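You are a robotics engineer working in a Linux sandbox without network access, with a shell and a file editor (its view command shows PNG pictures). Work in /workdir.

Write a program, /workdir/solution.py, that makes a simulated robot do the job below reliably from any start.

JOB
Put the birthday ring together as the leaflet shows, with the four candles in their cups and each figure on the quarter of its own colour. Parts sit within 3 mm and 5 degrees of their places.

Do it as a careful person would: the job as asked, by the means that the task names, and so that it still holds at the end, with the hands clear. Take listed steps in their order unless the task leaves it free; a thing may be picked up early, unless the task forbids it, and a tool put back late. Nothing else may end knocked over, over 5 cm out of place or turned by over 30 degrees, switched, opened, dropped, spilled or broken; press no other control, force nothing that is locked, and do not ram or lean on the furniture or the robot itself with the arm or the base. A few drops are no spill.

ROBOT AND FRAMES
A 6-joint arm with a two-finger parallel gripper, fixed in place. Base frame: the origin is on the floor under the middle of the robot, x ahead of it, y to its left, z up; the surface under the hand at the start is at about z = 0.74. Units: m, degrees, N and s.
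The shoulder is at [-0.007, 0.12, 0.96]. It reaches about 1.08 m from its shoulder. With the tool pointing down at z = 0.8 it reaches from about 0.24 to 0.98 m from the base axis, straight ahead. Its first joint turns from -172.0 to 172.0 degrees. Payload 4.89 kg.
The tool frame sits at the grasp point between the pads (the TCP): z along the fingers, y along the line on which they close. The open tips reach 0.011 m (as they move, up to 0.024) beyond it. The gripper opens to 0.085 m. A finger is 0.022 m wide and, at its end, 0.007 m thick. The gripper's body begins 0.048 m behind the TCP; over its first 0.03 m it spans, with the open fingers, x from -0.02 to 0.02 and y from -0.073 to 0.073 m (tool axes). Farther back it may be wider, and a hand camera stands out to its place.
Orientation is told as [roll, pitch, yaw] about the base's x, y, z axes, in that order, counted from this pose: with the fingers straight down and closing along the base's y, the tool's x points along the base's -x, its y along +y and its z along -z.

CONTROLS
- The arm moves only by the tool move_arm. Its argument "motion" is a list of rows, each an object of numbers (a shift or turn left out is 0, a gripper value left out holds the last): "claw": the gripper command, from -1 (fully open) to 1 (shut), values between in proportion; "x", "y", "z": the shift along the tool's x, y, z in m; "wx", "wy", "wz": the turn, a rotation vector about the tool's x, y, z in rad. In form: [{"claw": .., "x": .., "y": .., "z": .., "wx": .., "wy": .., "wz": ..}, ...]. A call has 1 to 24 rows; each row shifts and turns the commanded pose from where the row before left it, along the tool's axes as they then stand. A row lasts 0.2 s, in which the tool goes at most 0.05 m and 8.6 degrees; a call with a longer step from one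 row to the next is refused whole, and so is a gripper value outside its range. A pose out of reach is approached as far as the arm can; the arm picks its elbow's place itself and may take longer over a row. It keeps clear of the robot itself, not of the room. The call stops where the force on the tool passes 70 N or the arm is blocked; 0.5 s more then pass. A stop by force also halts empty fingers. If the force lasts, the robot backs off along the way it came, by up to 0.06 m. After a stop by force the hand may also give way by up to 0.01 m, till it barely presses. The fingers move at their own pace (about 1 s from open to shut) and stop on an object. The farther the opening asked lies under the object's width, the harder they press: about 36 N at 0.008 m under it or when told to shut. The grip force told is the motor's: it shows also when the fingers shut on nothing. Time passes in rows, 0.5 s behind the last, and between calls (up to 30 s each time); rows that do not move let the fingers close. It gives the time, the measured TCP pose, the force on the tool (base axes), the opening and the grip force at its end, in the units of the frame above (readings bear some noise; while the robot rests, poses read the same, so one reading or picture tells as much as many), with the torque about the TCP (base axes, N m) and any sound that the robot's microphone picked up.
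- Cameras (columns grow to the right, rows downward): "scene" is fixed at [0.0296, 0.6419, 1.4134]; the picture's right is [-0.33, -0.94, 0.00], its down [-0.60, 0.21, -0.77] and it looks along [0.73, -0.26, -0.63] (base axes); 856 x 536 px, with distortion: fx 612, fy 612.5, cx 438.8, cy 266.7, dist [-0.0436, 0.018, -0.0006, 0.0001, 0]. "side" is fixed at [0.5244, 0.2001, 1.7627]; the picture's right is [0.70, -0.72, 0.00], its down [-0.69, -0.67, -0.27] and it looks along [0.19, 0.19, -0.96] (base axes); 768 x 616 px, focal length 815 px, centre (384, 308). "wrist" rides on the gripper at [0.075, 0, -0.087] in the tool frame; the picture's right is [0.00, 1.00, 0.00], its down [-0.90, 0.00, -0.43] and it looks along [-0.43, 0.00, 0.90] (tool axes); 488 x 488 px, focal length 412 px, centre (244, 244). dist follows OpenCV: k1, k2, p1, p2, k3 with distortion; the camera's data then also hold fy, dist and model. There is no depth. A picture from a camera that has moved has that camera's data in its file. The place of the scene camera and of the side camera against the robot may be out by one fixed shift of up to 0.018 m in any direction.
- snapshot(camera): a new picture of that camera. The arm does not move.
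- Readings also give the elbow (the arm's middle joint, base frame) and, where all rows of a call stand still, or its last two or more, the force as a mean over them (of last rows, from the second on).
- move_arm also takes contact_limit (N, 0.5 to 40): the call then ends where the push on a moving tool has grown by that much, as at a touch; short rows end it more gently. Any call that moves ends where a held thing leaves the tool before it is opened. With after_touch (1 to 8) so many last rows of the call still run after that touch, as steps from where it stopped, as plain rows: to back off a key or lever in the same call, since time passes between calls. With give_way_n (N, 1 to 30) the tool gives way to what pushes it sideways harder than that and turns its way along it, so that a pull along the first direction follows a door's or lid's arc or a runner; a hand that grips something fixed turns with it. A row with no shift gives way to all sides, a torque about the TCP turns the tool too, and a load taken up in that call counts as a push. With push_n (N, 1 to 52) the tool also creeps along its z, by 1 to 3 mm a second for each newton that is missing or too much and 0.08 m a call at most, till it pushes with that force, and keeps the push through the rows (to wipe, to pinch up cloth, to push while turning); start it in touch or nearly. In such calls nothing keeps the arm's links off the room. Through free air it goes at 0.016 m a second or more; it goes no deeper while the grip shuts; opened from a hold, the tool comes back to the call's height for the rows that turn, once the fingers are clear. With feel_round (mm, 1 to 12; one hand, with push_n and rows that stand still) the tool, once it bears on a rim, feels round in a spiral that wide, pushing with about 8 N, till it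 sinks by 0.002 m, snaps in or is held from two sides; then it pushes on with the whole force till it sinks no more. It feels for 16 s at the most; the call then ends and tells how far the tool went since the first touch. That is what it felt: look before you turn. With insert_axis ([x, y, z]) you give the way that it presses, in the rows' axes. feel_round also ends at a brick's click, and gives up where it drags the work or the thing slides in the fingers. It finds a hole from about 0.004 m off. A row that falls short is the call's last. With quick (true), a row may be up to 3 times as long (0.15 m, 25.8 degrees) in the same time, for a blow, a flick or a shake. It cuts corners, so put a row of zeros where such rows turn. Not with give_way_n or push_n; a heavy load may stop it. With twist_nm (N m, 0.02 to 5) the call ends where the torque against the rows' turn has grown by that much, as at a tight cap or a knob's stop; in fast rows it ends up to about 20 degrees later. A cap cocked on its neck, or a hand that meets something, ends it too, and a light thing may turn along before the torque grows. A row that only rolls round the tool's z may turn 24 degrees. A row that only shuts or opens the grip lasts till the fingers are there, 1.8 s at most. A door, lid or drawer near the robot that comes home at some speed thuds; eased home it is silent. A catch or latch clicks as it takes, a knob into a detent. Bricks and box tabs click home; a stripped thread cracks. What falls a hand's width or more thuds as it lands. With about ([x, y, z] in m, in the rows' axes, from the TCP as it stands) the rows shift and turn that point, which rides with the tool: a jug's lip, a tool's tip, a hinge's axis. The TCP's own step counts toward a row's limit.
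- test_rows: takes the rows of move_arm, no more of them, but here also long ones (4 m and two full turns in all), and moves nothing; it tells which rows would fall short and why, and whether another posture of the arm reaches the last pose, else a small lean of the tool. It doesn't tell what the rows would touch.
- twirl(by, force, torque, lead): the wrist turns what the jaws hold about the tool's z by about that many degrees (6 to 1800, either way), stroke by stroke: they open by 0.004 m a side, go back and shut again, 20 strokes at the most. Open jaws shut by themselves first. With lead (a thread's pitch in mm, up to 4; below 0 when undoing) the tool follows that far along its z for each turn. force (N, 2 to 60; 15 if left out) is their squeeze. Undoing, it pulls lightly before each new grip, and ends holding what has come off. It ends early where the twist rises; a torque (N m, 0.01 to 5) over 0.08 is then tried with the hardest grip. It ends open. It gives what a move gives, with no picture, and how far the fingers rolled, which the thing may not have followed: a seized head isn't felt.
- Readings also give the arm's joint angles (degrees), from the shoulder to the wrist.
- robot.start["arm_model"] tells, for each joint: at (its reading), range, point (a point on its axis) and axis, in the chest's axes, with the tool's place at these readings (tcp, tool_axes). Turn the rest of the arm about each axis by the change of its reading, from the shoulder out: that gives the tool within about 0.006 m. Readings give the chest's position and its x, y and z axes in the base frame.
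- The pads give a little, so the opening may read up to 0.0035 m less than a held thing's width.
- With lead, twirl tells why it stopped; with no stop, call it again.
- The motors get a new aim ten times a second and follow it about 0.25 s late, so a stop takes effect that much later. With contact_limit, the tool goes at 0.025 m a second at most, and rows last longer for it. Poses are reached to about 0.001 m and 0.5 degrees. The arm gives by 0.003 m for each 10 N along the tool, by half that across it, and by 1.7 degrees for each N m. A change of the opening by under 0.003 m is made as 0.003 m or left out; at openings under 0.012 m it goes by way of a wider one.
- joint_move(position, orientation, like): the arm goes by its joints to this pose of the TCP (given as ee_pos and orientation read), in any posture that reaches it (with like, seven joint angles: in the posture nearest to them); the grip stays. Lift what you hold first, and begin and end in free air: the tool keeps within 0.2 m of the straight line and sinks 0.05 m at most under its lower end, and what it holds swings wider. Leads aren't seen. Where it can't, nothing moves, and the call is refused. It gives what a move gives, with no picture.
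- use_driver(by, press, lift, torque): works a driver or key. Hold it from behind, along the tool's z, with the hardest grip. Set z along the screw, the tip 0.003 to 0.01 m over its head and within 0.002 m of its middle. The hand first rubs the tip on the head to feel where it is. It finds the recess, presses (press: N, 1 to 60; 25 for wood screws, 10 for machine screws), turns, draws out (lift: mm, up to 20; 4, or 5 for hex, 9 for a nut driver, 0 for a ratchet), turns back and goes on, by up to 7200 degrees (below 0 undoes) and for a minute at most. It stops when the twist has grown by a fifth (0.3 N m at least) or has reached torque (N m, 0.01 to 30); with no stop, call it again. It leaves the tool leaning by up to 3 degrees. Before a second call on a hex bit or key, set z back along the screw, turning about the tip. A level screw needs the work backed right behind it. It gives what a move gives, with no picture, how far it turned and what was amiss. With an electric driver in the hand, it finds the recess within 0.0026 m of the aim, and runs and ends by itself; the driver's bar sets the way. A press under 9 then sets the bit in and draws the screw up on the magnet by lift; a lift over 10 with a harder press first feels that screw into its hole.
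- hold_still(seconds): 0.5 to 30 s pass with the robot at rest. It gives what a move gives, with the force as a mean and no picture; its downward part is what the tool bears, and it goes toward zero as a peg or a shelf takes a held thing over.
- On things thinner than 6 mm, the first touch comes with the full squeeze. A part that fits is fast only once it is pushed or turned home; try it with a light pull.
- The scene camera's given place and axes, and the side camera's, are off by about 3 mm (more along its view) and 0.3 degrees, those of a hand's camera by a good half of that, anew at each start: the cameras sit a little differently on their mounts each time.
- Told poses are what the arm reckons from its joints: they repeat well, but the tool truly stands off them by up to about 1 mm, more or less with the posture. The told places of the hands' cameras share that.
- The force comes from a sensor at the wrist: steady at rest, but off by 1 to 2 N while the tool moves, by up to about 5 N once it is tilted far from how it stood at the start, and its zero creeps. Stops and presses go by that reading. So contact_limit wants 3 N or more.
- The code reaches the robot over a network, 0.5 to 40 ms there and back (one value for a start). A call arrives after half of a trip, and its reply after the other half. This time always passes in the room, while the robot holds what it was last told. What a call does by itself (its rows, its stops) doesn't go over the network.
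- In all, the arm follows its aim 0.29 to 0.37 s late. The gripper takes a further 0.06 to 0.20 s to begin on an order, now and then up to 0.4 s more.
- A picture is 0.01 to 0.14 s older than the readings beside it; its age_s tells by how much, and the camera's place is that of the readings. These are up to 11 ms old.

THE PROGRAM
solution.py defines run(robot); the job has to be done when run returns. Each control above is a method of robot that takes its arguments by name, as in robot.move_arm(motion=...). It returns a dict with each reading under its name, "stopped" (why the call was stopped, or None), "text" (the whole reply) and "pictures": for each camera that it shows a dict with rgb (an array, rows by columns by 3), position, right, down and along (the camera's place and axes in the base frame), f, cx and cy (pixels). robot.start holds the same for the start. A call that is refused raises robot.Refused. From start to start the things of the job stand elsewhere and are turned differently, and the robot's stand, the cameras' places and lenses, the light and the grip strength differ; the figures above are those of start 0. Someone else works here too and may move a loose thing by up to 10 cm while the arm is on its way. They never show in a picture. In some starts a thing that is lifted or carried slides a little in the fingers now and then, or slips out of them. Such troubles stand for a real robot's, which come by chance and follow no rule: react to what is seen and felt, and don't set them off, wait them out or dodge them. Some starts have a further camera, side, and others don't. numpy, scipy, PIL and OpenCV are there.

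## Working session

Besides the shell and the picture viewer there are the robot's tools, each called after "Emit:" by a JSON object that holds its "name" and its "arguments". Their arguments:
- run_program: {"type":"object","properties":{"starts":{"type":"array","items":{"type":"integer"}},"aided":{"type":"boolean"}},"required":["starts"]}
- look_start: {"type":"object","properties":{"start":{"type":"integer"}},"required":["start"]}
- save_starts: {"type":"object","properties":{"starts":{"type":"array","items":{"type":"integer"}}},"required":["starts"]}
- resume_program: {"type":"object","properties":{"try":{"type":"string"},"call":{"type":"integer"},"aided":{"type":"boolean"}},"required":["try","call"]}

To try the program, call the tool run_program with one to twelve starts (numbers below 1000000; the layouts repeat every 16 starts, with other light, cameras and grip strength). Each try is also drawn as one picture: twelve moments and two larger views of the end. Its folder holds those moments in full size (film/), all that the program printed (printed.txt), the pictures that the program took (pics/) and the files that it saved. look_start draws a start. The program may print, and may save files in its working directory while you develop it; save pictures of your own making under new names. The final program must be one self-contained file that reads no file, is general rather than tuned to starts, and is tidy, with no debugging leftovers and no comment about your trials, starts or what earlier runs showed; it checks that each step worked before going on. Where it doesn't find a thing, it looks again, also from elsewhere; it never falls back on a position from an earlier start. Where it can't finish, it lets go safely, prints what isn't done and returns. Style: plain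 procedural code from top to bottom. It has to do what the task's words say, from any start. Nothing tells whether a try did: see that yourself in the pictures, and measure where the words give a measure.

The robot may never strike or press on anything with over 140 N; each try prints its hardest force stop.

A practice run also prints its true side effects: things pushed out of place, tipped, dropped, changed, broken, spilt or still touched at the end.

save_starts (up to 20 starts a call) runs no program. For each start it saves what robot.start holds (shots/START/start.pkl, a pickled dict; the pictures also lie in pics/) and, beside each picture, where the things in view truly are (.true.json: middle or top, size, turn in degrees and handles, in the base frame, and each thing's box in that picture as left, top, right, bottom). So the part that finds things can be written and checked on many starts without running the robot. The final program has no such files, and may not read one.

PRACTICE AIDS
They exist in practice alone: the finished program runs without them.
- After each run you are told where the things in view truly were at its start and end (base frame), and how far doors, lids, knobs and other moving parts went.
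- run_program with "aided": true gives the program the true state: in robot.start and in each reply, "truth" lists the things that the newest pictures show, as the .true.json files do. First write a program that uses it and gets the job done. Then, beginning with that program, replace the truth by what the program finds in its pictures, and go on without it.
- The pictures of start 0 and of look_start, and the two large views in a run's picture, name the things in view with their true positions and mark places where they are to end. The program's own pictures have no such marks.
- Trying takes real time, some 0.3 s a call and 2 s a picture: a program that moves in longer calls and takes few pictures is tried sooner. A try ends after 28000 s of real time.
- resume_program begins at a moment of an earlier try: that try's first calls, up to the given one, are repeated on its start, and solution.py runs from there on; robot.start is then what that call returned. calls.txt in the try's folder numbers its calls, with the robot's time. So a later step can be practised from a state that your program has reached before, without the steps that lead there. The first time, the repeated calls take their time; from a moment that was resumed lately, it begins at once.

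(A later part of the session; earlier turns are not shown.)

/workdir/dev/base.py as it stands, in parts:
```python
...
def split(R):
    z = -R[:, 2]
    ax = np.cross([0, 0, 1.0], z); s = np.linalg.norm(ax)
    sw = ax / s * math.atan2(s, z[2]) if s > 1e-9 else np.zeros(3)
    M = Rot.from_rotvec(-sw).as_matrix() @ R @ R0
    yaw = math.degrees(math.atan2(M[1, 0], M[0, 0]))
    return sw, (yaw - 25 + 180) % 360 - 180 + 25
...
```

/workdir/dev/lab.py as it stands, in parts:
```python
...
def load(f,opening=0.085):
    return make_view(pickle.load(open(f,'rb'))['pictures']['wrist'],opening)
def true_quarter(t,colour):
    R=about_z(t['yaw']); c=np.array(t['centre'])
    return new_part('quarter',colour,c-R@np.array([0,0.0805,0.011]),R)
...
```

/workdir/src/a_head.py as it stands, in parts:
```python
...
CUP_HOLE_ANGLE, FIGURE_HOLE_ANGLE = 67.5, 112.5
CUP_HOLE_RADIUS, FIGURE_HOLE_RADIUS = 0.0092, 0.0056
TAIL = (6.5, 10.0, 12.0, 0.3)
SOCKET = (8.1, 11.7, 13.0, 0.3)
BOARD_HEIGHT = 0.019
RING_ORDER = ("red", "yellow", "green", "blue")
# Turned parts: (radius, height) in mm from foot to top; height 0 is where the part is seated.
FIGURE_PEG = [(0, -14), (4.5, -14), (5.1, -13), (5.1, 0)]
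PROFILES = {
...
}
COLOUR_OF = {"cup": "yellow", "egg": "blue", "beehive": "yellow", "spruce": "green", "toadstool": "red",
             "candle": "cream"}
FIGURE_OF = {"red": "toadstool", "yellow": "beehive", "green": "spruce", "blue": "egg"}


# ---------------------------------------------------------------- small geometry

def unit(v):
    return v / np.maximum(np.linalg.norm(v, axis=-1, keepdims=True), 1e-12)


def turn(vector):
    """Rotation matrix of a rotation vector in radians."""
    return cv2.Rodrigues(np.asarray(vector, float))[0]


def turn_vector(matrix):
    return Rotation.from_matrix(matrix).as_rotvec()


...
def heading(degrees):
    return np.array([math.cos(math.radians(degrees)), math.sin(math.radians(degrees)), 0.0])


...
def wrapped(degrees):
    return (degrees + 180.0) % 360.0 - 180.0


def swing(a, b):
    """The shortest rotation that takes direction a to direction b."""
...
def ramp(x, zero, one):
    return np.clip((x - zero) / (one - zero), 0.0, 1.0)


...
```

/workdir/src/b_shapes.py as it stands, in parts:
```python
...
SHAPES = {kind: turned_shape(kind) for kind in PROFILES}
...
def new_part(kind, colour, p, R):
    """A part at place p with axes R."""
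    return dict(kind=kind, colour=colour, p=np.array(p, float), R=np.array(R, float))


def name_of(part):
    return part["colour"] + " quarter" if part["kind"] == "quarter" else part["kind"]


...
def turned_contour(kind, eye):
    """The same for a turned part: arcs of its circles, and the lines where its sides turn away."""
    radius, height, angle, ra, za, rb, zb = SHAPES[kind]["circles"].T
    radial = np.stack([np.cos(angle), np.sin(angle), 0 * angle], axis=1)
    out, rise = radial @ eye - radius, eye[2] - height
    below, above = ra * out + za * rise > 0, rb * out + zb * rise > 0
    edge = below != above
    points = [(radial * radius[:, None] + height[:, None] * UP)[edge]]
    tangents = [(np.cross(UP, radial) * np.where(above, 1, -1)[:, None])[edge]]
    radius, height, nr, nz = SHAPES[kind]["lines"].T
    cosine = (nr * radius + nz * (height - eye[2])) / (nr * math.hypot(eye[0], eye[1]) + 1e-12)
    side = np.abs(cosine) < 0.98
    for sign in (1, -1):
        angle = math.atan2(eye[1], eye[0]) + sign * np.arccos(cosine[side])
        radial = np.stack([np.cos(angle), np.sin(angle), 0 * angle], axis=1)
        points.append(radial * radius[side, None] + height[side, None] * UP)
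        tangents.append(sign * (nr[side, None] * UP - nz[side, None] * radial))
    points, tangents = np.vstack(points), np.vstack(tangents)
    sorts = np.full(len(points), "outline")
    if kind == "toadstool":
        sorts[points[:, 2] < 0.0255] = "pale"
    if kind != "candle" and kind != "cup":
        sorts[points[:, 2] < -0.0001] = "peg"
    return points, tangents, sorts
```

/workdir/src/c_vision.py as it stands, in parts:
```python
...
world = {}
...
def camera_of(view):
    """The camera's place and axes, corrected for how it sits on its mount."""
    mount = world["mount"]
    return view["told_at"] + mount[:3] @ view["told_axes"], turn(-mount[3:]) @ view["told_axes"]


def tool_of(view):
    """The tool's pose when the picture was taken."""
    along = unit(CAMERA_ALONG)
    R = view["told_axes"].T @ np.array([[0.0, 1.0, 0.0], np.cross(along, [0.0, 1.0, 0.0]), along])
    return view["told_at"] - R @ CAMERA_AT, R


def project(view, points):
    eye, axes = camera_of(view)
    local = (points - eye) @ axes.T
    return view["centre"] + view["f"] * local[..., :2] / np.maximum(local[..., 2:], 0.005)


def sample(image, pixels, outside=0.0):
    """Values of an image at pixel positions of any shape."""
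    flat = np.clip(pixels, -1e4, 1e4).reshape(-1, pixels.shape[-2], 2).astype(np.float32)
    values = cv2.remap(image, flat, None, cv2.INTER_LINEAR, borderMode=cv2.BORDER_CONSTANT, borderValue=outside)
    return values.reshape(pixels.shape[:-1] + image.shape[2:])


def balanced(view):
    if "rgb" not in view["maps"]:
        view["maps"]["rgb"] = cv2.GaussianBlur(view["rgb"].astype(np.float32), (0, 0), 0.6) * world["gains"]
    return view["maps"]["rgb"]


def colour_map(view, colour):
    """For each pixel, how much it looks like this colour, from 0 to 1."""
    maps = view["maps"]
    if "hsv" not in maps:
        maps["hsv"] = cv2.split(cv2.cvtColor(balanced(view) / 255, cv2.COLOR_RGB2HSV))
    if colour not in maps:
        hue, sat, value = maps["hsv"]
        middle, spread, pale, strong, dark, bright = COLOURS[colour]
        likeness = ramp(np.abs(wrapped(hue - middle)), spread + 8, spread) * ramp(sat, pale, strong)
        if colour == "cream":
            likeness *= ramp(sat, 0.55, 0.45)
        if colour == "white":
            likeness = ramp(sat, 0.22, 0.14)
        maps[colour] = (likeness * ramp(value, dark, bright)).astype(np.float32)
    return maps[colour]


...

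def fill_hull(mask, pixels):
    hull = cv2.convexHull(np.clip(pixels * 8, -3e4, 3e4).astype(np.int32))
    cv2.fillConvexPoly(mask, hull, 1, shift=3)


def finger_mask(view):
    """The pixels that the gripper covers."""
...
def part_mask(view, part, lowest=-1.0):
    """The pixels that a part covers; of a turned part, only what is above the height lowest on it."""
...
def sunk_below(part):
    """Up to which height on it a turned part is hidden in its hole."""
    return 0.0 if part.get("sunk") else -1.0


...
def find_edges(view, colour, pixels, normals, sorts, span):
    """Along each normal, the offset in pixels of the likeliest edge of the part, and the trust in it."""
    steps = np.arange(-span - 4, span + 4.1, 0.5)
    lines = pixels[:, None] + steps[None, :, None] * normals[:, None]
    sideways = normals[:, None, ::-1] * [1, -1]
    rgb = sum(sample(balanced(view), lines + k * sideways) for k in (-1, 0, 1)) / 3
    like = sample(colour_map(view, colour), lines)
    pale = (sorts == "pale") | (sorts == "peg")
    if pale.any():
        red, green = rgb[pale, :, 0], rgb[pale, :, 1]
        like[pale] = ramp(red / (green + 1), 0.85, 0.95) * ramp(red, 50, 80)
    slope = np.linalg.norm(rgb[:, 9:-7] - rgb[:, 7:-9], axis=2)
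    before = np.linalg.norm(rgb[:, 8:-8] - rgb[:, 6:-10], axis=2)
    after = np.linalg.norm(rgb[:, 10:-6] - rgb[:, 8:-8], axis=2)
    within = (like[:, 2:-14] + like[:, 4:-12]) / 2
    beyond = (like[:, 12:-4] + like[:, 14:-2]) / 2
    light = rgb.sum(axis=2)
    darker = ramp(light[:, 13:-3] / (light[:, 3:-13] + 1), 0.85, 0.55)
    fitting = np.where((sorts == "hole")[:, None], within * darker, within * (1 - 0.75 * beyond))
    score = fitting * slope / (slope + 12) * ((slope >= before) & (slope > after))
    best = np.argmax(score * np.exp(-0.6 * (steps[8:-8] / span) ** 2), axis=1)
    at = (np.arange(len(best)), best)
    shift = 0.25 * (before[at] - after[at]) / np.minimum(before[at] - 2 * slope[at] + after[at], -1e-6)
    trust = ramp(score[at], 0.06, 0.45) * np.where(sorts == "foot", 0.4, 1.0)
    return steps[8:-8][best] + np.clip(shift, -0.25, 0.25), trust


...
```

View /workdir/v/a.png

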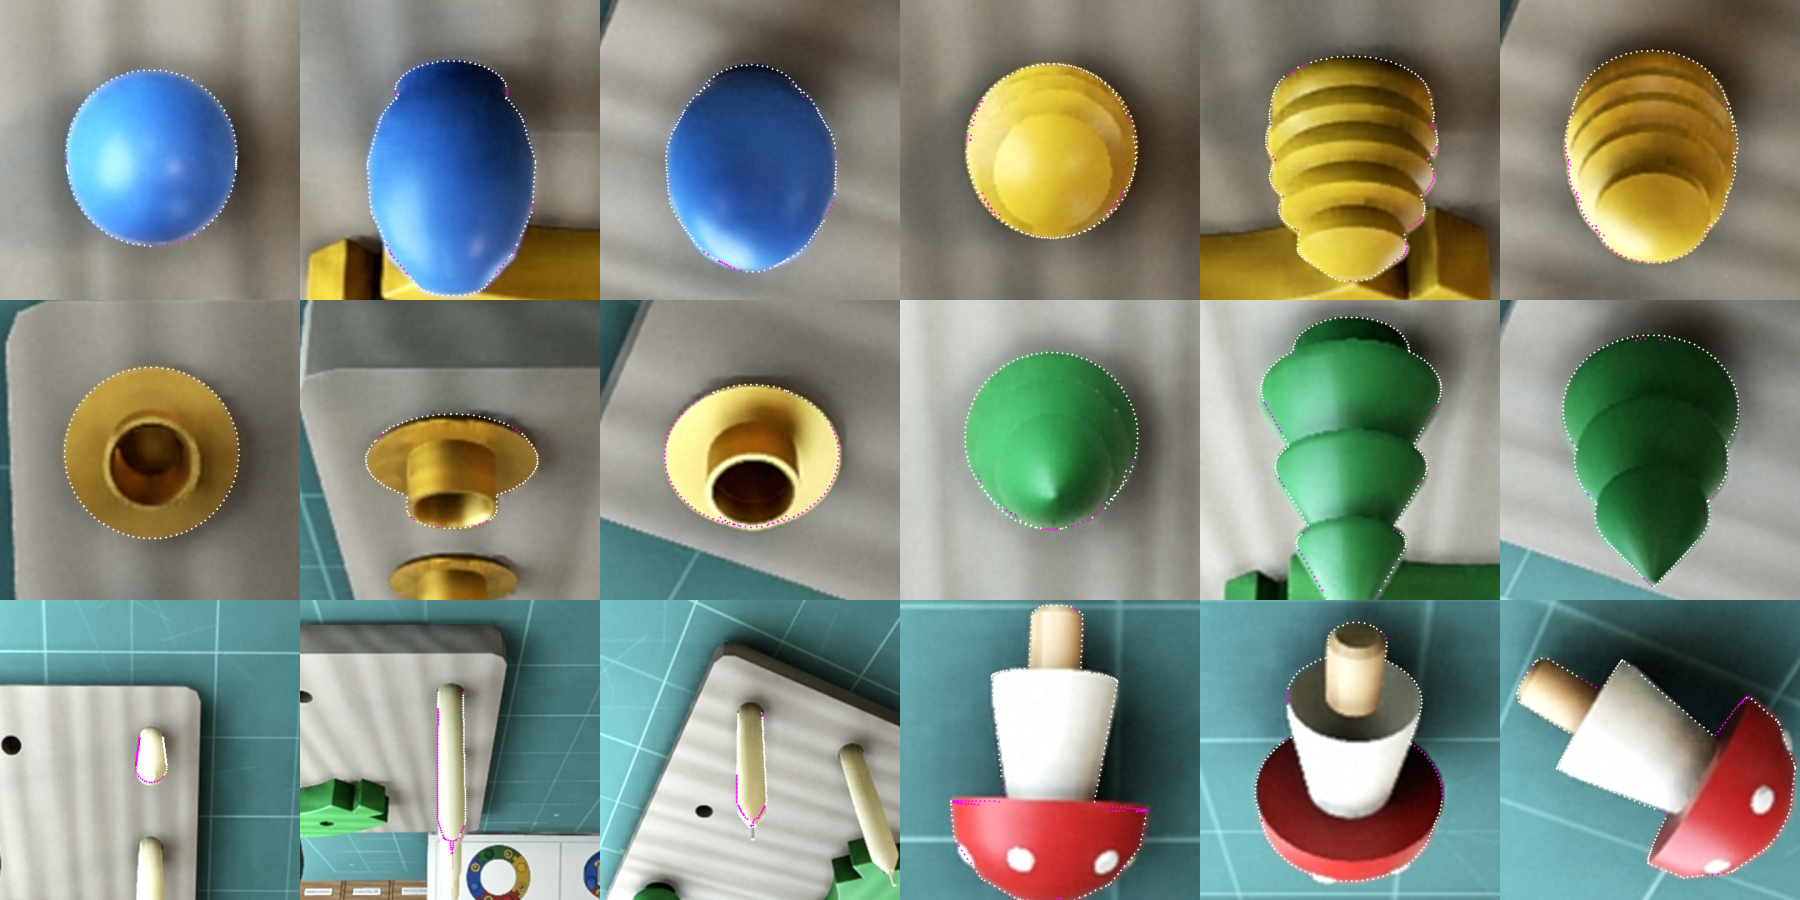

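```bash
cd /workdir && python3 - <<'EOF'
import re
s=open('src/a_head.py').read()
a=s.index('FIGURE_PEG = '); b=s.index('COLOUR_OF')
s=s[:a]+'''FIGURE_PEG = [(0, -14), (4.0, -14), (5.0, -13), (5.0, 0)]
PROFILES = {
    "cup": [(0, -14), (7.6, -14), (8.5, -13), (8.5, 0), (15.9, 0), (16.5, 1.6), (8.4, 1.5), (8.4, 11.8), (0, 11.8)],
    "egg": FIGURE_PEG + [(11.3, 0), (10.7, 2.1), (14.2, 8.2), (16.1, 17), (15.1, 26.1), (11.4, 33.9), (6.2, 40.3),
                         (0, 41)],
    "beehive": FIGURE_PEG + [(15.8, 0), (16.3, 4.1), (14.5, 6), (16.6, 9.6), (14, 13), (15.6, 17.4), (12, 20),
                             (13.7, 24.3), (9.6, 27), (10, 32), (4.4, 36.5), (0, 37)],
    "spruce": FIGURE_PEG + [(12, 0), (11.5, 5), (18.1, 10), (10.7, 24.3), (14.6, 27.3), (7, 40.6), (10.1, 42.9),
                            (0, 60.8)],
    "toadstool": FIGURE_PEG + [(12.2, 0), (8.4, 24.5), (18.9, 24.5), (17.8, 31.5), (12.3, 38.8), (5.3, 42), (0, 42.5)],
    "candle": [(0, -15), (5.6, -15), (6.4, -14), (6.3, 76), (3.3, 83), (0, 85)],
}
'''+s[b:]
s=s.replace('0.0092, 0.0056','0.0092, 0.00545').replace('(6.5, 10.0, 12.0, 0.3)','(6.85, 10.8, 12.95, 0.22)').replace('(8.1, 11.7, 13.0, 0.3)','(7.87, 11.6, 13.35, 0.22)')
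open('src/a_head.py','w').write(s)
s=open('src/b_shapes.py').read().replace('points[:, 2] < 0.0255','points[:, 2] < 0.024')
open('src/b_shapes.py','w').write(s)
EOF
cat >> dev/lab.py <<'EOF'
def true_parts(T):
    out=[]; cols=iter(RING_ORDER)
    for t in T:
        k=t['name'].split()[-1]
        if k=='quarter': out.append(true_quarter(t,next(cols))); continue
        pr=SHAPES[k]['profile']; a=np.radians(t['tilt'])
        q=new_part(k,COLOUR_OF[k],np.array(t['centre'])-SHAPES[k]['middle'],np.eye(3)); q['sunk']=t['foot_top_z'][0]>0.743; q['tilt']=t['tilt']
        out.append(q)
    return out
EOF
cat > dev/t4.py <<'EOF'
exec(open('/workdir/dev/lab.py').read())
rows=[]
for d in sorted(glob.glob('shots/*'),key=lambda s:int(s.split('/')[1])):
    s=pickle.load(open(d+'/start.pkl','rb')); o=[]
    for cam in ['wrist','scene','side']:
        rgb=s['pictures'][cam]['rgb'].astype(np.float32); h,sa,v=cv2.split(cv2.cvtColor(rgb/255,cv2.COLOR_RGB2HSV))
        m=(h>110)&(h<215)&(sa>0.15)&(v>0.15); c=np.median(rgb[m]/rgb[m][:,1:2],0); o+=[c[0],c[2],np.median(rgb[m][:,1])]
    rows.append(o)
rows=np.array(rows); print(np.percentile(rows,[0,10,50,90,100],axis=0))
acc={}
for d in sorted(glob.glob('runs/007_*')):
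    parts=true_parts(pickle.load(open(d+'/truth.pkl','rb')))
    vs=[load(f) for f in sorted(glob.glob(d+'/sw*.pkl'))]
    rgb=np.concatenate([v['rgb'][::4,::4].reshape(-1,3) for v in vs]).astype(np.float32); h,sa,v=cv2.cvtColor(rgb[None]/255,cv2.COLOR_RGB2HSV)[0].T
    m=(h>110)&(h<215)&(sa>0.15)&(v>0.15); c=np.median(rgb[m]/rgb[m][:,1:2],0); print(d,c)
    world['gains']=(np.array([0.6,1,0.97])/c).astype(np.float32)
    for v in vs:
        colour_map(v,'red'); hsv=np.dstack(v['maps']['hsv']); free=finger_mask(v)==0
        ms=[part_mask(v,q,sunk_below(q)) for q in parts]; tot=sum(ms)
        for q,mk in zip(parts,ms):
            if q.get('tilt'): continue
            mk=(cv2.erode(mk,np.ones((7,7),np.uint8))>0)&free&(tot==1)
            acc.setdefault(name_of(q),[]).append(hsv[mk])
        cup=[q for q in parts if q['kind']=='candle'][0]
        X=cup['p']+np.array([heading(-45)*a+heading(45)*b for a in np.linspace(0.015,0.028,9) for b in np.linspace(0,0.19,30)])[None]
        px=project(v,X); ok=(sample(free.astype(np.uint8),px)>0)&(sample(tot,px)==0)
        acc.setdefault('board',[]).append(sample(hsv,px)[ok])
        acc.setdefault('mat',[]).append(hsv[::5,::5][(hsv[::5,::5,0]>150)&(hsv[::5,::5,0]<200)&free[::5,::5]])
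for k,a in acc.items():
    a=np.vstack(a); h=wrapped(a[:,0]-30)+30
    print('%-16s'%k,len(a),'H',np.percentile(h,[2,10,50,90,98]).round(0),'S',np.percentile(a[:,1],[2,10,50,90,98]).round(2),'V',np.percentile(a[:,2],[2,10,50,90,98]).round(2))
EOF
python3 dev/t4.py
```

```text
[[  0.5818   0.9104 109.       0.5797   0.8819 102.       0.5982   0.8264 103.    ]
 [  0.6064   0.9351 119.       0.6094   0.9348 118.       0.6062   0.9227 120.5   ]
 [  0.6319   0.963  141.       0.6356   0.9687 133.5      0.6288   0.9628 131.5   ]
 [  0.6595   1.0145 166.       0.6591   0.9927 146.5      0.6514   1.     146.    ]
 [  0.7181   1.0224 183.       0.719    1.0316 153.       0.825    1.0132 153.    ]]
runs/007_start0 [0.6287 1.     0.9561]
runs/007_start11 [0.6516 1.     0.9416]
runs/007_start12 [0.6308 1.     0.9231]
runs/007_start13 [0.6242 1.     0.9771]
runs/007_start2 [0.6154 1.     0.9789]
runs/007_start9 [0.6267 1.     0.972 ]
red quarter      102278 H [-0.  1.  2.  3.  3.] S [0.57 0.64 0.72 0.91 0.98] V [0.12 0.28 0.71 0.81 0.85]
cup              42113 H [18. 26. 42. 51. 55.] S [0.47 0.55 0.75 0.97 1.  ] V [0.15 0.24 0.61 0.76 0.85]
candle           24759 H [ 47.  51.  61.  93. 160.] S [0.04 0.08 0.24 0.39 0.44] V [0.37 0.51 0.75 0.97 1.  ]
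toadstool        14896 H [-6. -3.  2.  7. 88.] S [0.05 0.25 0.65 0.83 0.88] V [0.46 0.58 0.8  0.94 0.96]
yellow quarter   167176 H [31. 43. 52. 54. 55.] S [0.62 0.68 0.74 0.89 0.98] V [0.17 0.47 0.81 0.91 0.95]
beehive          21253 H [39. 42. 52. 57. 62.] S [0.37 0.52 0.71 0.81 0.89] V [0.49 0.6  0.78 0.92 0.96]
green quarter    67613 H [111. 117. 128. 135. 138.] S [0.36 0.39 0.49 0.71 0.9 ] V [0.08 0.22 0.72 0.85 0.91]
spruce           10281 H [116. 120. 129. 136. 140.] S [0.46 0.59 0.66 0.74 0.79] V [0.2  0.24 0.36 0.65 0.76]
blue quarter     102486 H [-146. -145. -143. -139. -130.] S [0.65 0.69 0.74 0.87 0.96] V [0.11 0.26 0.72 0.83 0.88]
egg              21144 H [-150. -148. -143.  208.  210.] S [0.41 0.53 0.68 0.74 0.78] V [0.37 0.49 0.78 0.96 1.  ]
board            2897 H [ 52.  57.  70.  90. 112.] S [0.06 0.07 0.09 0.11 0.14] V [0.51 0.55 0.65 0.73 0.88]
mat              326064 H [161. 169. 175. 179. 180.] S [0.07 0.35 0.4  0.42 0.43] V [0.24 0.36 0.51 0.71 0.85]
```

```bash
cd /workdir && python3 - <<'EOF'
s=open('src/c_vision.py').read()
a=s.index('def colour_map'); b=s.index('def fill_hull')
s=s[:a]+'''def colour_map(view, colour):
    """For each pixel, how much it looks like this colour, from 0 to 1."""
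    maps = view["maps"]
    if "hsv" not in maps:
        maps["hsv"] = cv2.split(cv2.cvtColor(balanced(view) / 255, cv2.COLOR_RGB2HSV))
    if colour not in maps:
        hue, saturation, value = maps["hsv"]
        middle, spread, strength, brightness = COLOURS[colour]
        likeness = ramp(np.abs(wrapped(hue - middle)), spread + 8, spread)
        maps[colour] = (likeness * ramp(saturation, *strength) * ramp(value, *brightness)).astype(np.float32)
        if colour == "cream":
            maps[colour] *= ramp(saturation, 0.56, 0.46)
    return maps[colour]


'''+s[b:]
s=s.replace('''    pale = (sorts''','''    if colour == "cream":
        like = np.maximum(like, 0.8 * ramp(rgb[..., :2].min(axis=2), 215, 240))
    pale = (sorts''')
open('src/c_vision.py','w').write(s)
s=open('src/a_head.py').read()
s=s.replace('''FIGURE_OF = {"red": "toadstool", "yellow": "beehive", "green": "spruce", "blue": "egg"}
''','''FIGURE_OF = {"red": "toadstool", "yellow": "beehive", "green": "spruce", "blue": "egg"}

# Colours: hue and its spread, then where saturation and brightness begin to count and count fully.
COLOURS = {
    "red": (359, 9, (0.22, 0.36), (0.06, 0.12)),
    "yellow": (46, 13, (0.34, 0.48), (0.08, 0.16)),
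    "green": (128, 18, (0.18, 0.30), (0.04, 0.09)),
    "blue": (217, 14, (0.28, 0.42), (0.06, 0.12)),
    "cream": (56, 10, (0.09, 0.17), (0.25, 0.40)),
    "mat": (175, 15, (0.12, 0.22), (0.06, 0.12)),
    "white": (0, 180, (0.16, 0.09), (0.50, 0.65)),
}
MAT_TINT = np.array([0.63, 1.0, 0.965])
''')
open('src/a_head.py','w').write(s)
EOF
cat > src/d_find.py <<'EOF'

# ---------------------------------------------------------------- the table from above

CELL, CELLS = 0.003, 440


def cell_of(points):
    """Column and row on the map of the table."""
    return (np.asarray(points)[..., :2] - world["map_corner"]) / CELL


def place_of(cell, height=0.0):
    return np.append(world["map_corner"] + np.asarray(cell, float) * CELL, world["table"] + height)


def from_above(view, image, height):
    """An image of the view laid onto the level plane at this height over the table."""
    eye, axes = camera_of(view)
    lens = np.array([[view["f"], 0, view["centre"][0]], [0, view["f"], view["centre"][1]], [0, 0, 1]])
    plane = lens @ axes @ np.stack([[CELL, 0, 0], [0, CELL, 0], place_of((0, 0), height) - eye], axis=1)
    warped = cv2.warpPerspective(image, plane, (CELLS, CELLS), flags=cv2.INTER_LINEAR | cv2.WARP_INVERSE_MAP)
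    steps = np.arange(CELLS, dtype=np.float32)
    return warped * (plane[2, 0] * steps + (plane[2, 1] * steps + plane[2, 2])[:, None] > 0.02)


def colour_level(views, colour, height, hidden=None):
    """How much each cell at this height looks like the colour over all views, and how many views show it."""
    total, count = np.zeros((2, CELLS, CELLS), np.float32)
    for i, view in enumerate(views):
        shown = 1.0 - finger_mask(view).astype(np.float32)
        if hidden is not None:
            shown *= 1 - hidden[i]
        total += from_above(view, colour_map(view, colour) * shown, height)
        count += from_above(view, shown, height)
    return total / np.maximum(count, 0.7), count


def disc(radius):
    size = 2 * round(radius / CELL) + 1
    return cv2.getStructuringElement(cv2.MORPH_ELLIPSE, (size, size))


def largest_patch(mask):
    labels, count = ndimage.label(mask)
    return labels == 1 + np.argmax(np.bincount(labels.ravel(), minlength=2)[1:])


def hull_of(mask):
    hull = np.zeros(mask.shape, np.uint8)
    if mask.any():
        cv2.fillConvexPoly(hull, cv2.convexHull(cv2.findNonZero(mask.astype(np.uint8))), 1)
    return hull > 0


def balance_colours(views):
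    """Takes the camera's colour cast out, by the cutting mat."""
    rgb = np.concatenate([view["rgb"][::4, ::4].reshape(-1, 3) for view in views]).astype(np.float32)
    hue, saturation, value = cv2.cvtColor(rgb[None] / 255, cv2.COLOR_RGB2HSV)[0].T
    mat = rgb[(hue > 110) & (hue < 210) & (saturation > 0.12) & (value > 0.15)]
    if len(mat) > 1000:
        world["gains"] = (MAT_TINT / np.median(mat / mat[:, 1:2], axis=0)).astype(np.float32)
    for view in views:
        view["maps"].clear()

EOF
cat > dev/t5.py <<'EOF'
exec(open('/workdir/dev/lab.py').read())
ims=[]
for d in ['runs/007_start9','runs/007_start12','runs/007_start2']:
    vs=[load(f) for f in sorted(glob.glob(d+'/sw*.pkl'))]
    world['map_corner']=np.array([0.65,0.38])-CELL*CELLS/2
    balance_colours(vs)
    t=time.time()
    m,c=colour_level(vs,'mat',0.019); w,_=colour_level(vs,'white',0); cr,_=colour_level(vs,'cream',0.05)
    print(time.time()-t)
    rgb=np.dstack([sum(from_above(v,balanced(v)[...,k]*(1-finger_mask(v)),0.019) for v in vs)/np.maximum(c,0.01) for k in (2,1,0)])
    ims.append(np.vstack([rgb[::-1],np.dstack([w,m,cr])[::-1]*255]).clip(0,255).astype(np.uint8))
cv2.imwrite('v/a.png',cv2.resize(np.hstack(ims),None,fx=1.25,fy=1.25))
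EOF
python3 dev/t5.py
```

```text
0.22536206245422363
0.176727294921875
0.18163824081420898
```

View /workdir/v/a.png

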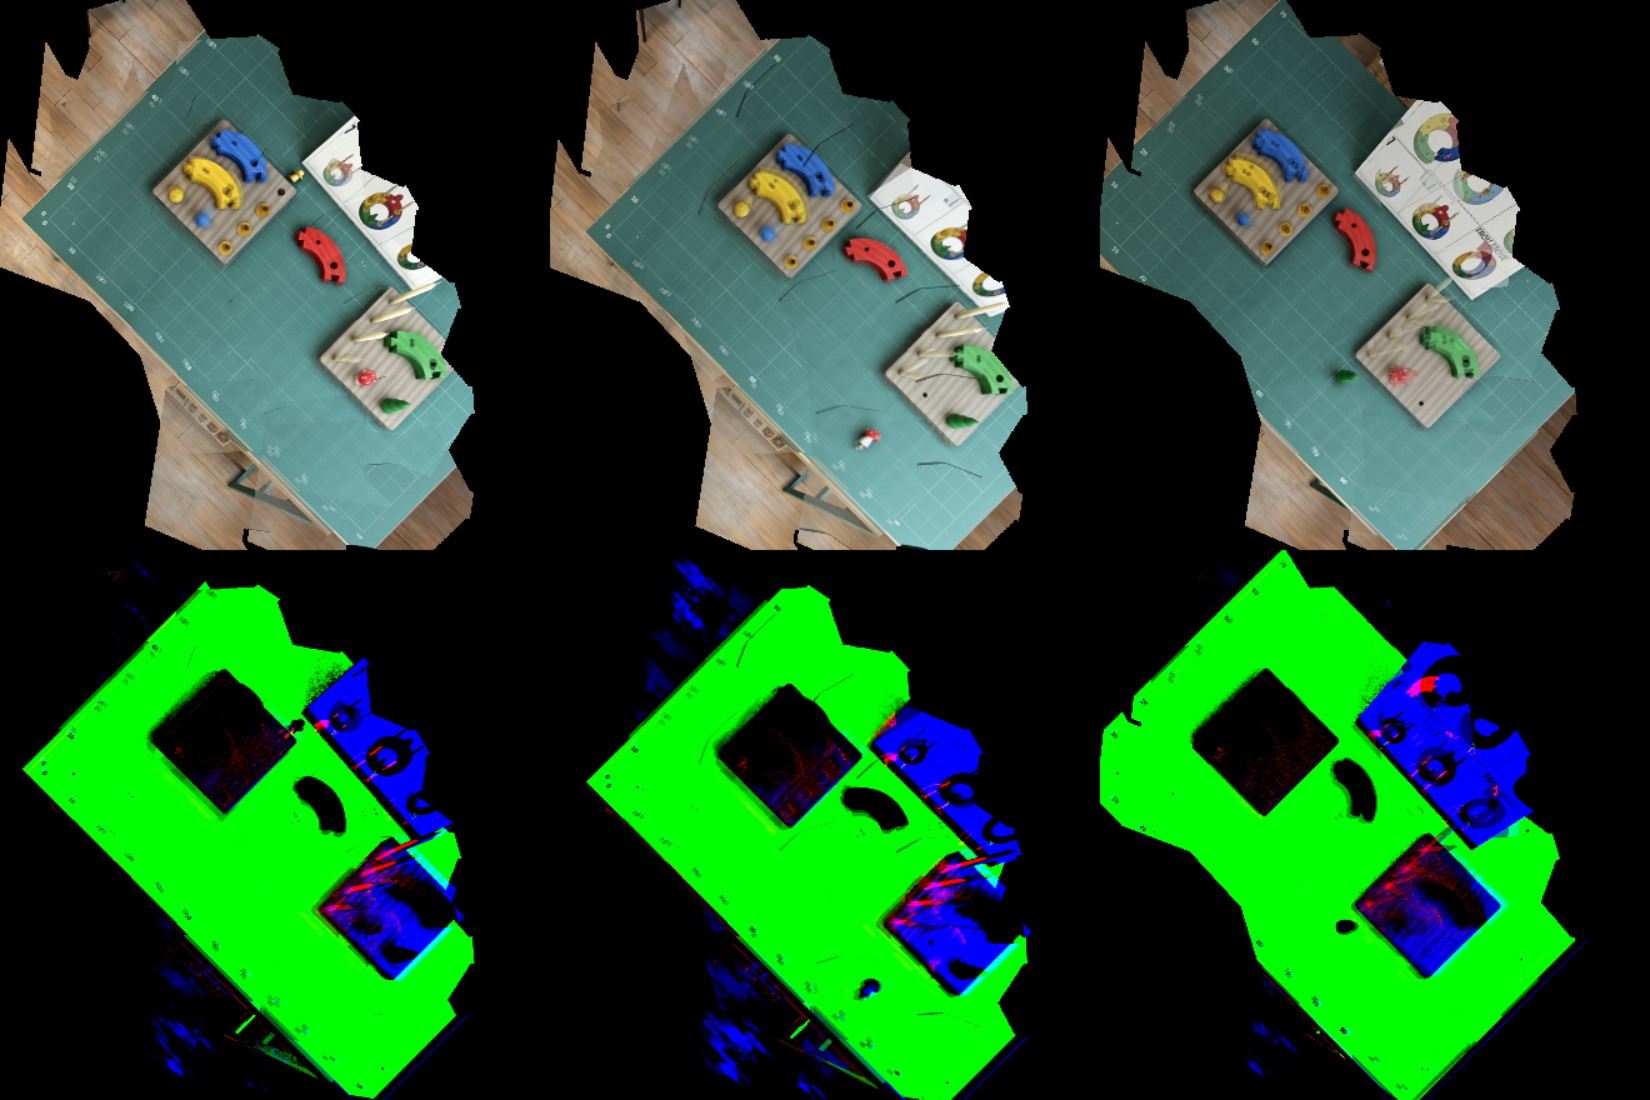

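```bash
cd /workdir && python3 - <<'EOF'
exec(open('/workdir/dev/lab.py').read())
from scipy.optimize import least_squares
for st in (4,12,15,6):
  s=pickle.load(open(f'shots/{st}/start.pkl','rb'))
  rays=[]
  for cam in ('scene','side'):
    p=s['pictures'][cam]; hsv=cv2.cvtColor(p['rgb'],cv2.COLOR_RGB2HSV)
    m=ndimage.binary_opening((hsv[...,1]<45)&(hsv[...,2]>195),iterations=2); m=largest_patch(ndimage.binary_closing(m,iterations=3))
    h=cv2.convexHull(cv2.findNonZero(m.astype(np.uint8))); q=cv2.approxPolyN(h,4).reshape(-1,2).astype(float)
    K=np.array([[p['f'],0,p['cx']],[0,p.get('fy',p['f']),p['cy']],[0,0,1]])
    n=cv2.undistortPoints(q[:,None],K,np.array(p.get('dist',[0,0,0,0,0.]),float))[:,0]
    rays.append((p['position'],unit(n[:,:1]*p['right']+n[:,1:]*p['down']+p['along'])))
  (a,A),(b,B)=rays; best=None
  for k in range(4):
    X=[];e=0
    for u,v in zip(A,np.roll(B,k,0)):
        t=np.linalg.lstsq(np.stack([u,-v],1),b-a,rcond=None)[0]; X.append((a+t[0]*u+b+t[1]*v)/2); e+=np.linalg.norm(a+t[0]*u-b-t[1]*v)
    if best is None or e<best[0]: best=(e,np.array(X))
  X=best[1]; print(st,round(best[0],3),np.round(np.stack([X@heading(-45),X@heading(45),X[:,2]],1),3).tolist())
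for d in ['runs/007_start2','runs/007_start13']:
    vs=[load(f) for f in sorted(glob.glob(d+'/sw*.pkl'))]
    world['map_corner']=np.array([0.65,0.38])-CELL*CELLS/2
    balance_colours(vs); m,c=colour_level(vs,'mat',0.019)
    lab,n=ndimage.label(ndimage.binary_opening((m<0.3)&(c>0.5),iterations=4))
    for i in range(1,n+1):
        r=cv2.minAreaRect(cv2.findNonZero((lab==i).astype(np.uint8))); print(place_of(r[0]),np.array(r[1])*CELL,r[2])
EOF
```

```text
4 0.011 [[-0.002, 0.929, 0.736], [0.004, 1.076, 1.0], [0.426, 1.06, 0.999], [0.421, 0.911, 0.732]]
12 0.088 [[0.556, 0.921, 0.726], [0.136, 0.943, 0.737], [0.133, 1.092, 0.998], [0.59, 1.17, 0.93]]
15 0.013 [[0.41, 0.966, 0.644], [-0.047, 0.908, 0.742], [-0.052, 1.055, 1.003], [0.37, 1.07, 1.002]]
6 0.019 [[0.667, 1.082, 0.634], [0.187, 0.985, 0.744], [0.174, 1.132, 1.006], [0.592, 1.169, 1.008]]
[ 0.4618 -0.1938  0.74  ] [0.2036 0.4137] 45.0
[ 1.0136 -0.1586  0.74  ] [0.4967 0.1979] 45.93918991088867
[0.7738 0.1857 0.74  ] [0.2524 0.2546] 45.0
[0.5773 0.1362 0.74  ] [0.0318 0.0297] 45.0
[0.8312 0.5693 0.74  ] [0.2681 0.4794] 42.614051818847656
[0.6089 0.4652 0.74  ] [0.0698 0.157 ] 26.56505012512207
[0.002 0.404 0.74 ] [0.017 0.017] 45.0
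[0.3815 0.5795 0.74  ] [0.263  0.2588] 45.0
[0.0155 0.6545 0.74  ] [0.0424 0.0382] 45.0
[0.2    0.9125 0.74  ] [0.4518 0.1336] 45.0
[0.635 0.905 0.74 ] [0.0552 0.1485] 45.0
[ 0.4609 -0.1625  0.74  ] [0.2564 0.5454] 44.29268264770508
[ 1.0143 -0.1577  0.74  ] [0.4988 0.1979] 45.94956970214844
[ 0.6043 -0.1487  0.74  ] [0.0276 0.0509] 45.0
[0.8245 0.2072 0.74  ] [0.2554 0.2571] 44.16968536376953
[0.0395 0.3995 0.74  ] [0.0636 0.1697] 45.0
[0.8437 0.5892 0.74  ] [0.2242 0.4502] 41.31937789916992
[0.6624 0.4749 0.74  ] [0.0726 0.1553] 30.379125595092773
[0.4178 0.6202 0.74  ] [0.2665 0.264 ] 42.43622970581055
[0.0185 0.6485 0.74  ] [0.0382 0.0339] 45.0
[0.2    0.9095 0.74  ] [0.4603 0.1336] 45.0
```

```bash
cd /workdir
python3 - <<'EOF'
exec(open('/workdir/dev/lab.py').read())
rows=[];g=[]
for d in sorted(glob.glob('shots/*')):
    s=pickle.load(open(d+'/start.pkl','rb')); p=s['pictures']['wrist']
    R=Rotation.from_euler('xyz',s['orientation'],degrees=True).as_matrix()@TOOL_DOWN
    rows.append([*(R.T@(p['position']-s['ee_pos'])),*(R.T@p['along']),*(R.T@p['right']),p['f'],p['cx'],p['cy'],len(p)])
    m=s['arm_model']; P=np.array(m['point']); A=np.array(m['axis']); l=A[1]
    flat=lambda v:np.linalg.norm(v-(v@l)*l)
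    g.append([*P[0],P[1][2],flat(P[3]-P[1]),flat(P[4]-P[3]),(P[5]-P[0])@l,np.linalg.norm(P[6]-P[5]+((P[5]-P[6])@A[6])*A[6]),(np.array(m['tcp'])-P[5])@A[6]])
print(np.percentile(rows,[0,50,100],axis=0)); print(np.mean(rows,0)*1000); print(np.percentile(g,[0,50,100],axis=0))
EOF
```

```text
[[  0.0742  -0.0009  -0.0873  -0.432   -0.0023   0.9019  -0.0016   1.      -0.0019 412.2    244.     244.       9.    ]
 [  0.0752  -0.0001  -0.0869  -0.4304   0.0002   0.9026   0.0003   1.       0.0001 412.2    244.     244.       9.    ]
 [  0.0759   0.001   -0.0866  -0.4284   0.0016   0.9036   0.0023   1.       0.0022 412.2    244.     244.       9.    ]]
[    75.1471     -0.045     -86.9117   -430.3281     -0.0616    902.6673      0.2432   1000.0007      0.182  412200.     244000.     244000.       9000.    ]
[[0.06   0.     0.     0.     0.425  0.3919 0.1339 0.0999 0.242 ]
 [0.06   0.     0.     0.     0.425  0.392  0.134  0.1    0.242 ]
 [0.06   0.     0.     0.     0.425  0.3921 0.134  0.1001 0.2421]]
```

```bash
cd /workdir && python3 - <<'EOF'
exec(open('/workdir/dev/lab.py').read())
CAMERA_AT=np.array([0.075,0,-0.087]); CAMERA_ALONG=np.array([-0.4303,0,0.9027])
for d in ['runs/007_start0','runs/007_start12']:
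    for f in sorted(glob.glob(d+'/red*.pkl'))+sorted(glob.glob(d+'/sw*.pkl'))[:4]:
        r=pickle.load(open(f,'rb')); v=load(f); p,R=tool_of(v)
        print(f[-9:],((r['pose'][0]-p)*1000).round(2),(R.T@(r['pose'][0]-p)*1000).round(2),np.degrees(turn_vector(R.T@r['pose'][1])).round(2),p.round(4),np.degrees(turn_vector(swing(-R[:,2],UP))).round(2))
EOF
```

```text
/red0.pkl [ 0.31 -0.18 -0.07] [-0.06  0.35  0.07] [0.07 0.03 0.05] [0.8311 0.469  0.881 ] [ 0.04 -0.26  0.  ]
/red1.pkl [ 0.35 -0.21  0.05] [-0.4   0.07 -0.04] [0.01 0.04 0.01] [0.8068 0.4539 0.8615] [0.06 0.4  0.  ]
/red2.pkl [ 0.28 -0.21  0.26] [-0.18 -0.34 -0.21] [ 0.01  0.03 -0.01] [0.7664 0.403  0.8661] [-10.29  14.56   0.  ]
/red3.pkl [ 0.35 -0.02  0.04] [ 0.14 -0.32 -0.04] [-0.05 -0.09  0.04] [0.8286 0.4218 0.8623] [0.09 0.3  0.  ]
/red4.pkl [ 0.17 -0.21  0.09] [ 0.21  0.17 -0.09] [ 0.02 -0.07 -0.05] [0.8501 0.4365 0.8805] [0.03 0.06 0.  ]
/sw00.pkl [ 0.47 -0.21 -0.09] [-0.5  -0.14  0.09] [-0.03  0.01  0.01] [ 0.7108 -0.1132  1.    ] [-0.13 -0.37  0.  ]
/sw01.pkl [ 0.59 -0.23  0.07] [-0.57 -0.27 -0.06] [-0.06 -0.02  0.02] [0.7176 0.0506 0.9996] [0.04 0.18 0.  ]
/sw02.pkl [ 0.41  0.05 -0.14] [-0.4  -0.07  0.14] [-0.05  0.    0.05] [0.688  0.2103 0.9996] [0.4  0.23 0.  ]
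/sw03.pkl [ 0.33 -0.12  0.09] [-0.22 -0.27 -0.09] [-0.01 -0.04 -0.02] [0.6229 0.3596 1.0007] [-0.01 -0.17  0.  ]
/red0.pkl [-0.59  0.21  0.  ] [-0.   -0.63 -0.  ] [ 0.   -0.02 -0.05] [0.7882 0.4462 0.8816] [0.11 0.07 0.  ]
/red1.pkl [-0.25  0.37  0.25] [ 0.43  0.12 -0.25] [-0.04 -0.06 -0.01] [0.7618 0.4326 0.8625] [-0.1   0.13  0.  ]
/red2.pkl [-0.17  0.24  0.05] [-0.01  0.3  -0.05] [ 0.06 -0.05 -0.  ] [0.7219 0.3816 0.8652] [-10.4   14.63   0.  ]
/red3.pkl [-0.56  0.41  0.04] [-0.57  0.39 -0.04] [ 0.02 -0.01 -0.01] [0.7844 0.4002 0.8629] [-0.18 -0.08  0.  ]
/red4.pkl [-0.61 -0.04 -0.2 ] [-0.59  0.15  0.2 ] [ 0.    0.07 -0.04] [0.8065 0.4153 0.8806] [ 0.09 -0.09  0.  ]
/sw00.pkl [-0.49  0.25 -0.3 ] [0.52 0.17 0.3 ] [-0.   -0.03  0.01] [ 0.7119 -0.1128  1.001 ] [ 0.06 -0.24  0.  ]
/sw01.pkl [-0.49  0.28 -0.07] [0.47 0.31 0.07] [ 0.01 -0.05  0.02] [0.7184 0.0493 1.0003] [-0.21  0.04  0.  ]
/sw02.pkl [-0.3   0.35  0.38] [ 0.19  0.42 -0.38] [ 0.03  0.01 -0.01] [0.6876 0.2106 0.9994] [0.16 0.06 0.  ]
/sw03.pkl [-0.28  0.46 -0.13] [0.01 0.54 0.13] [ 0.04 -0.02 -0.02] [0.6245 0.3587 1.0003] [-0.03  0.19  0.  ]
```

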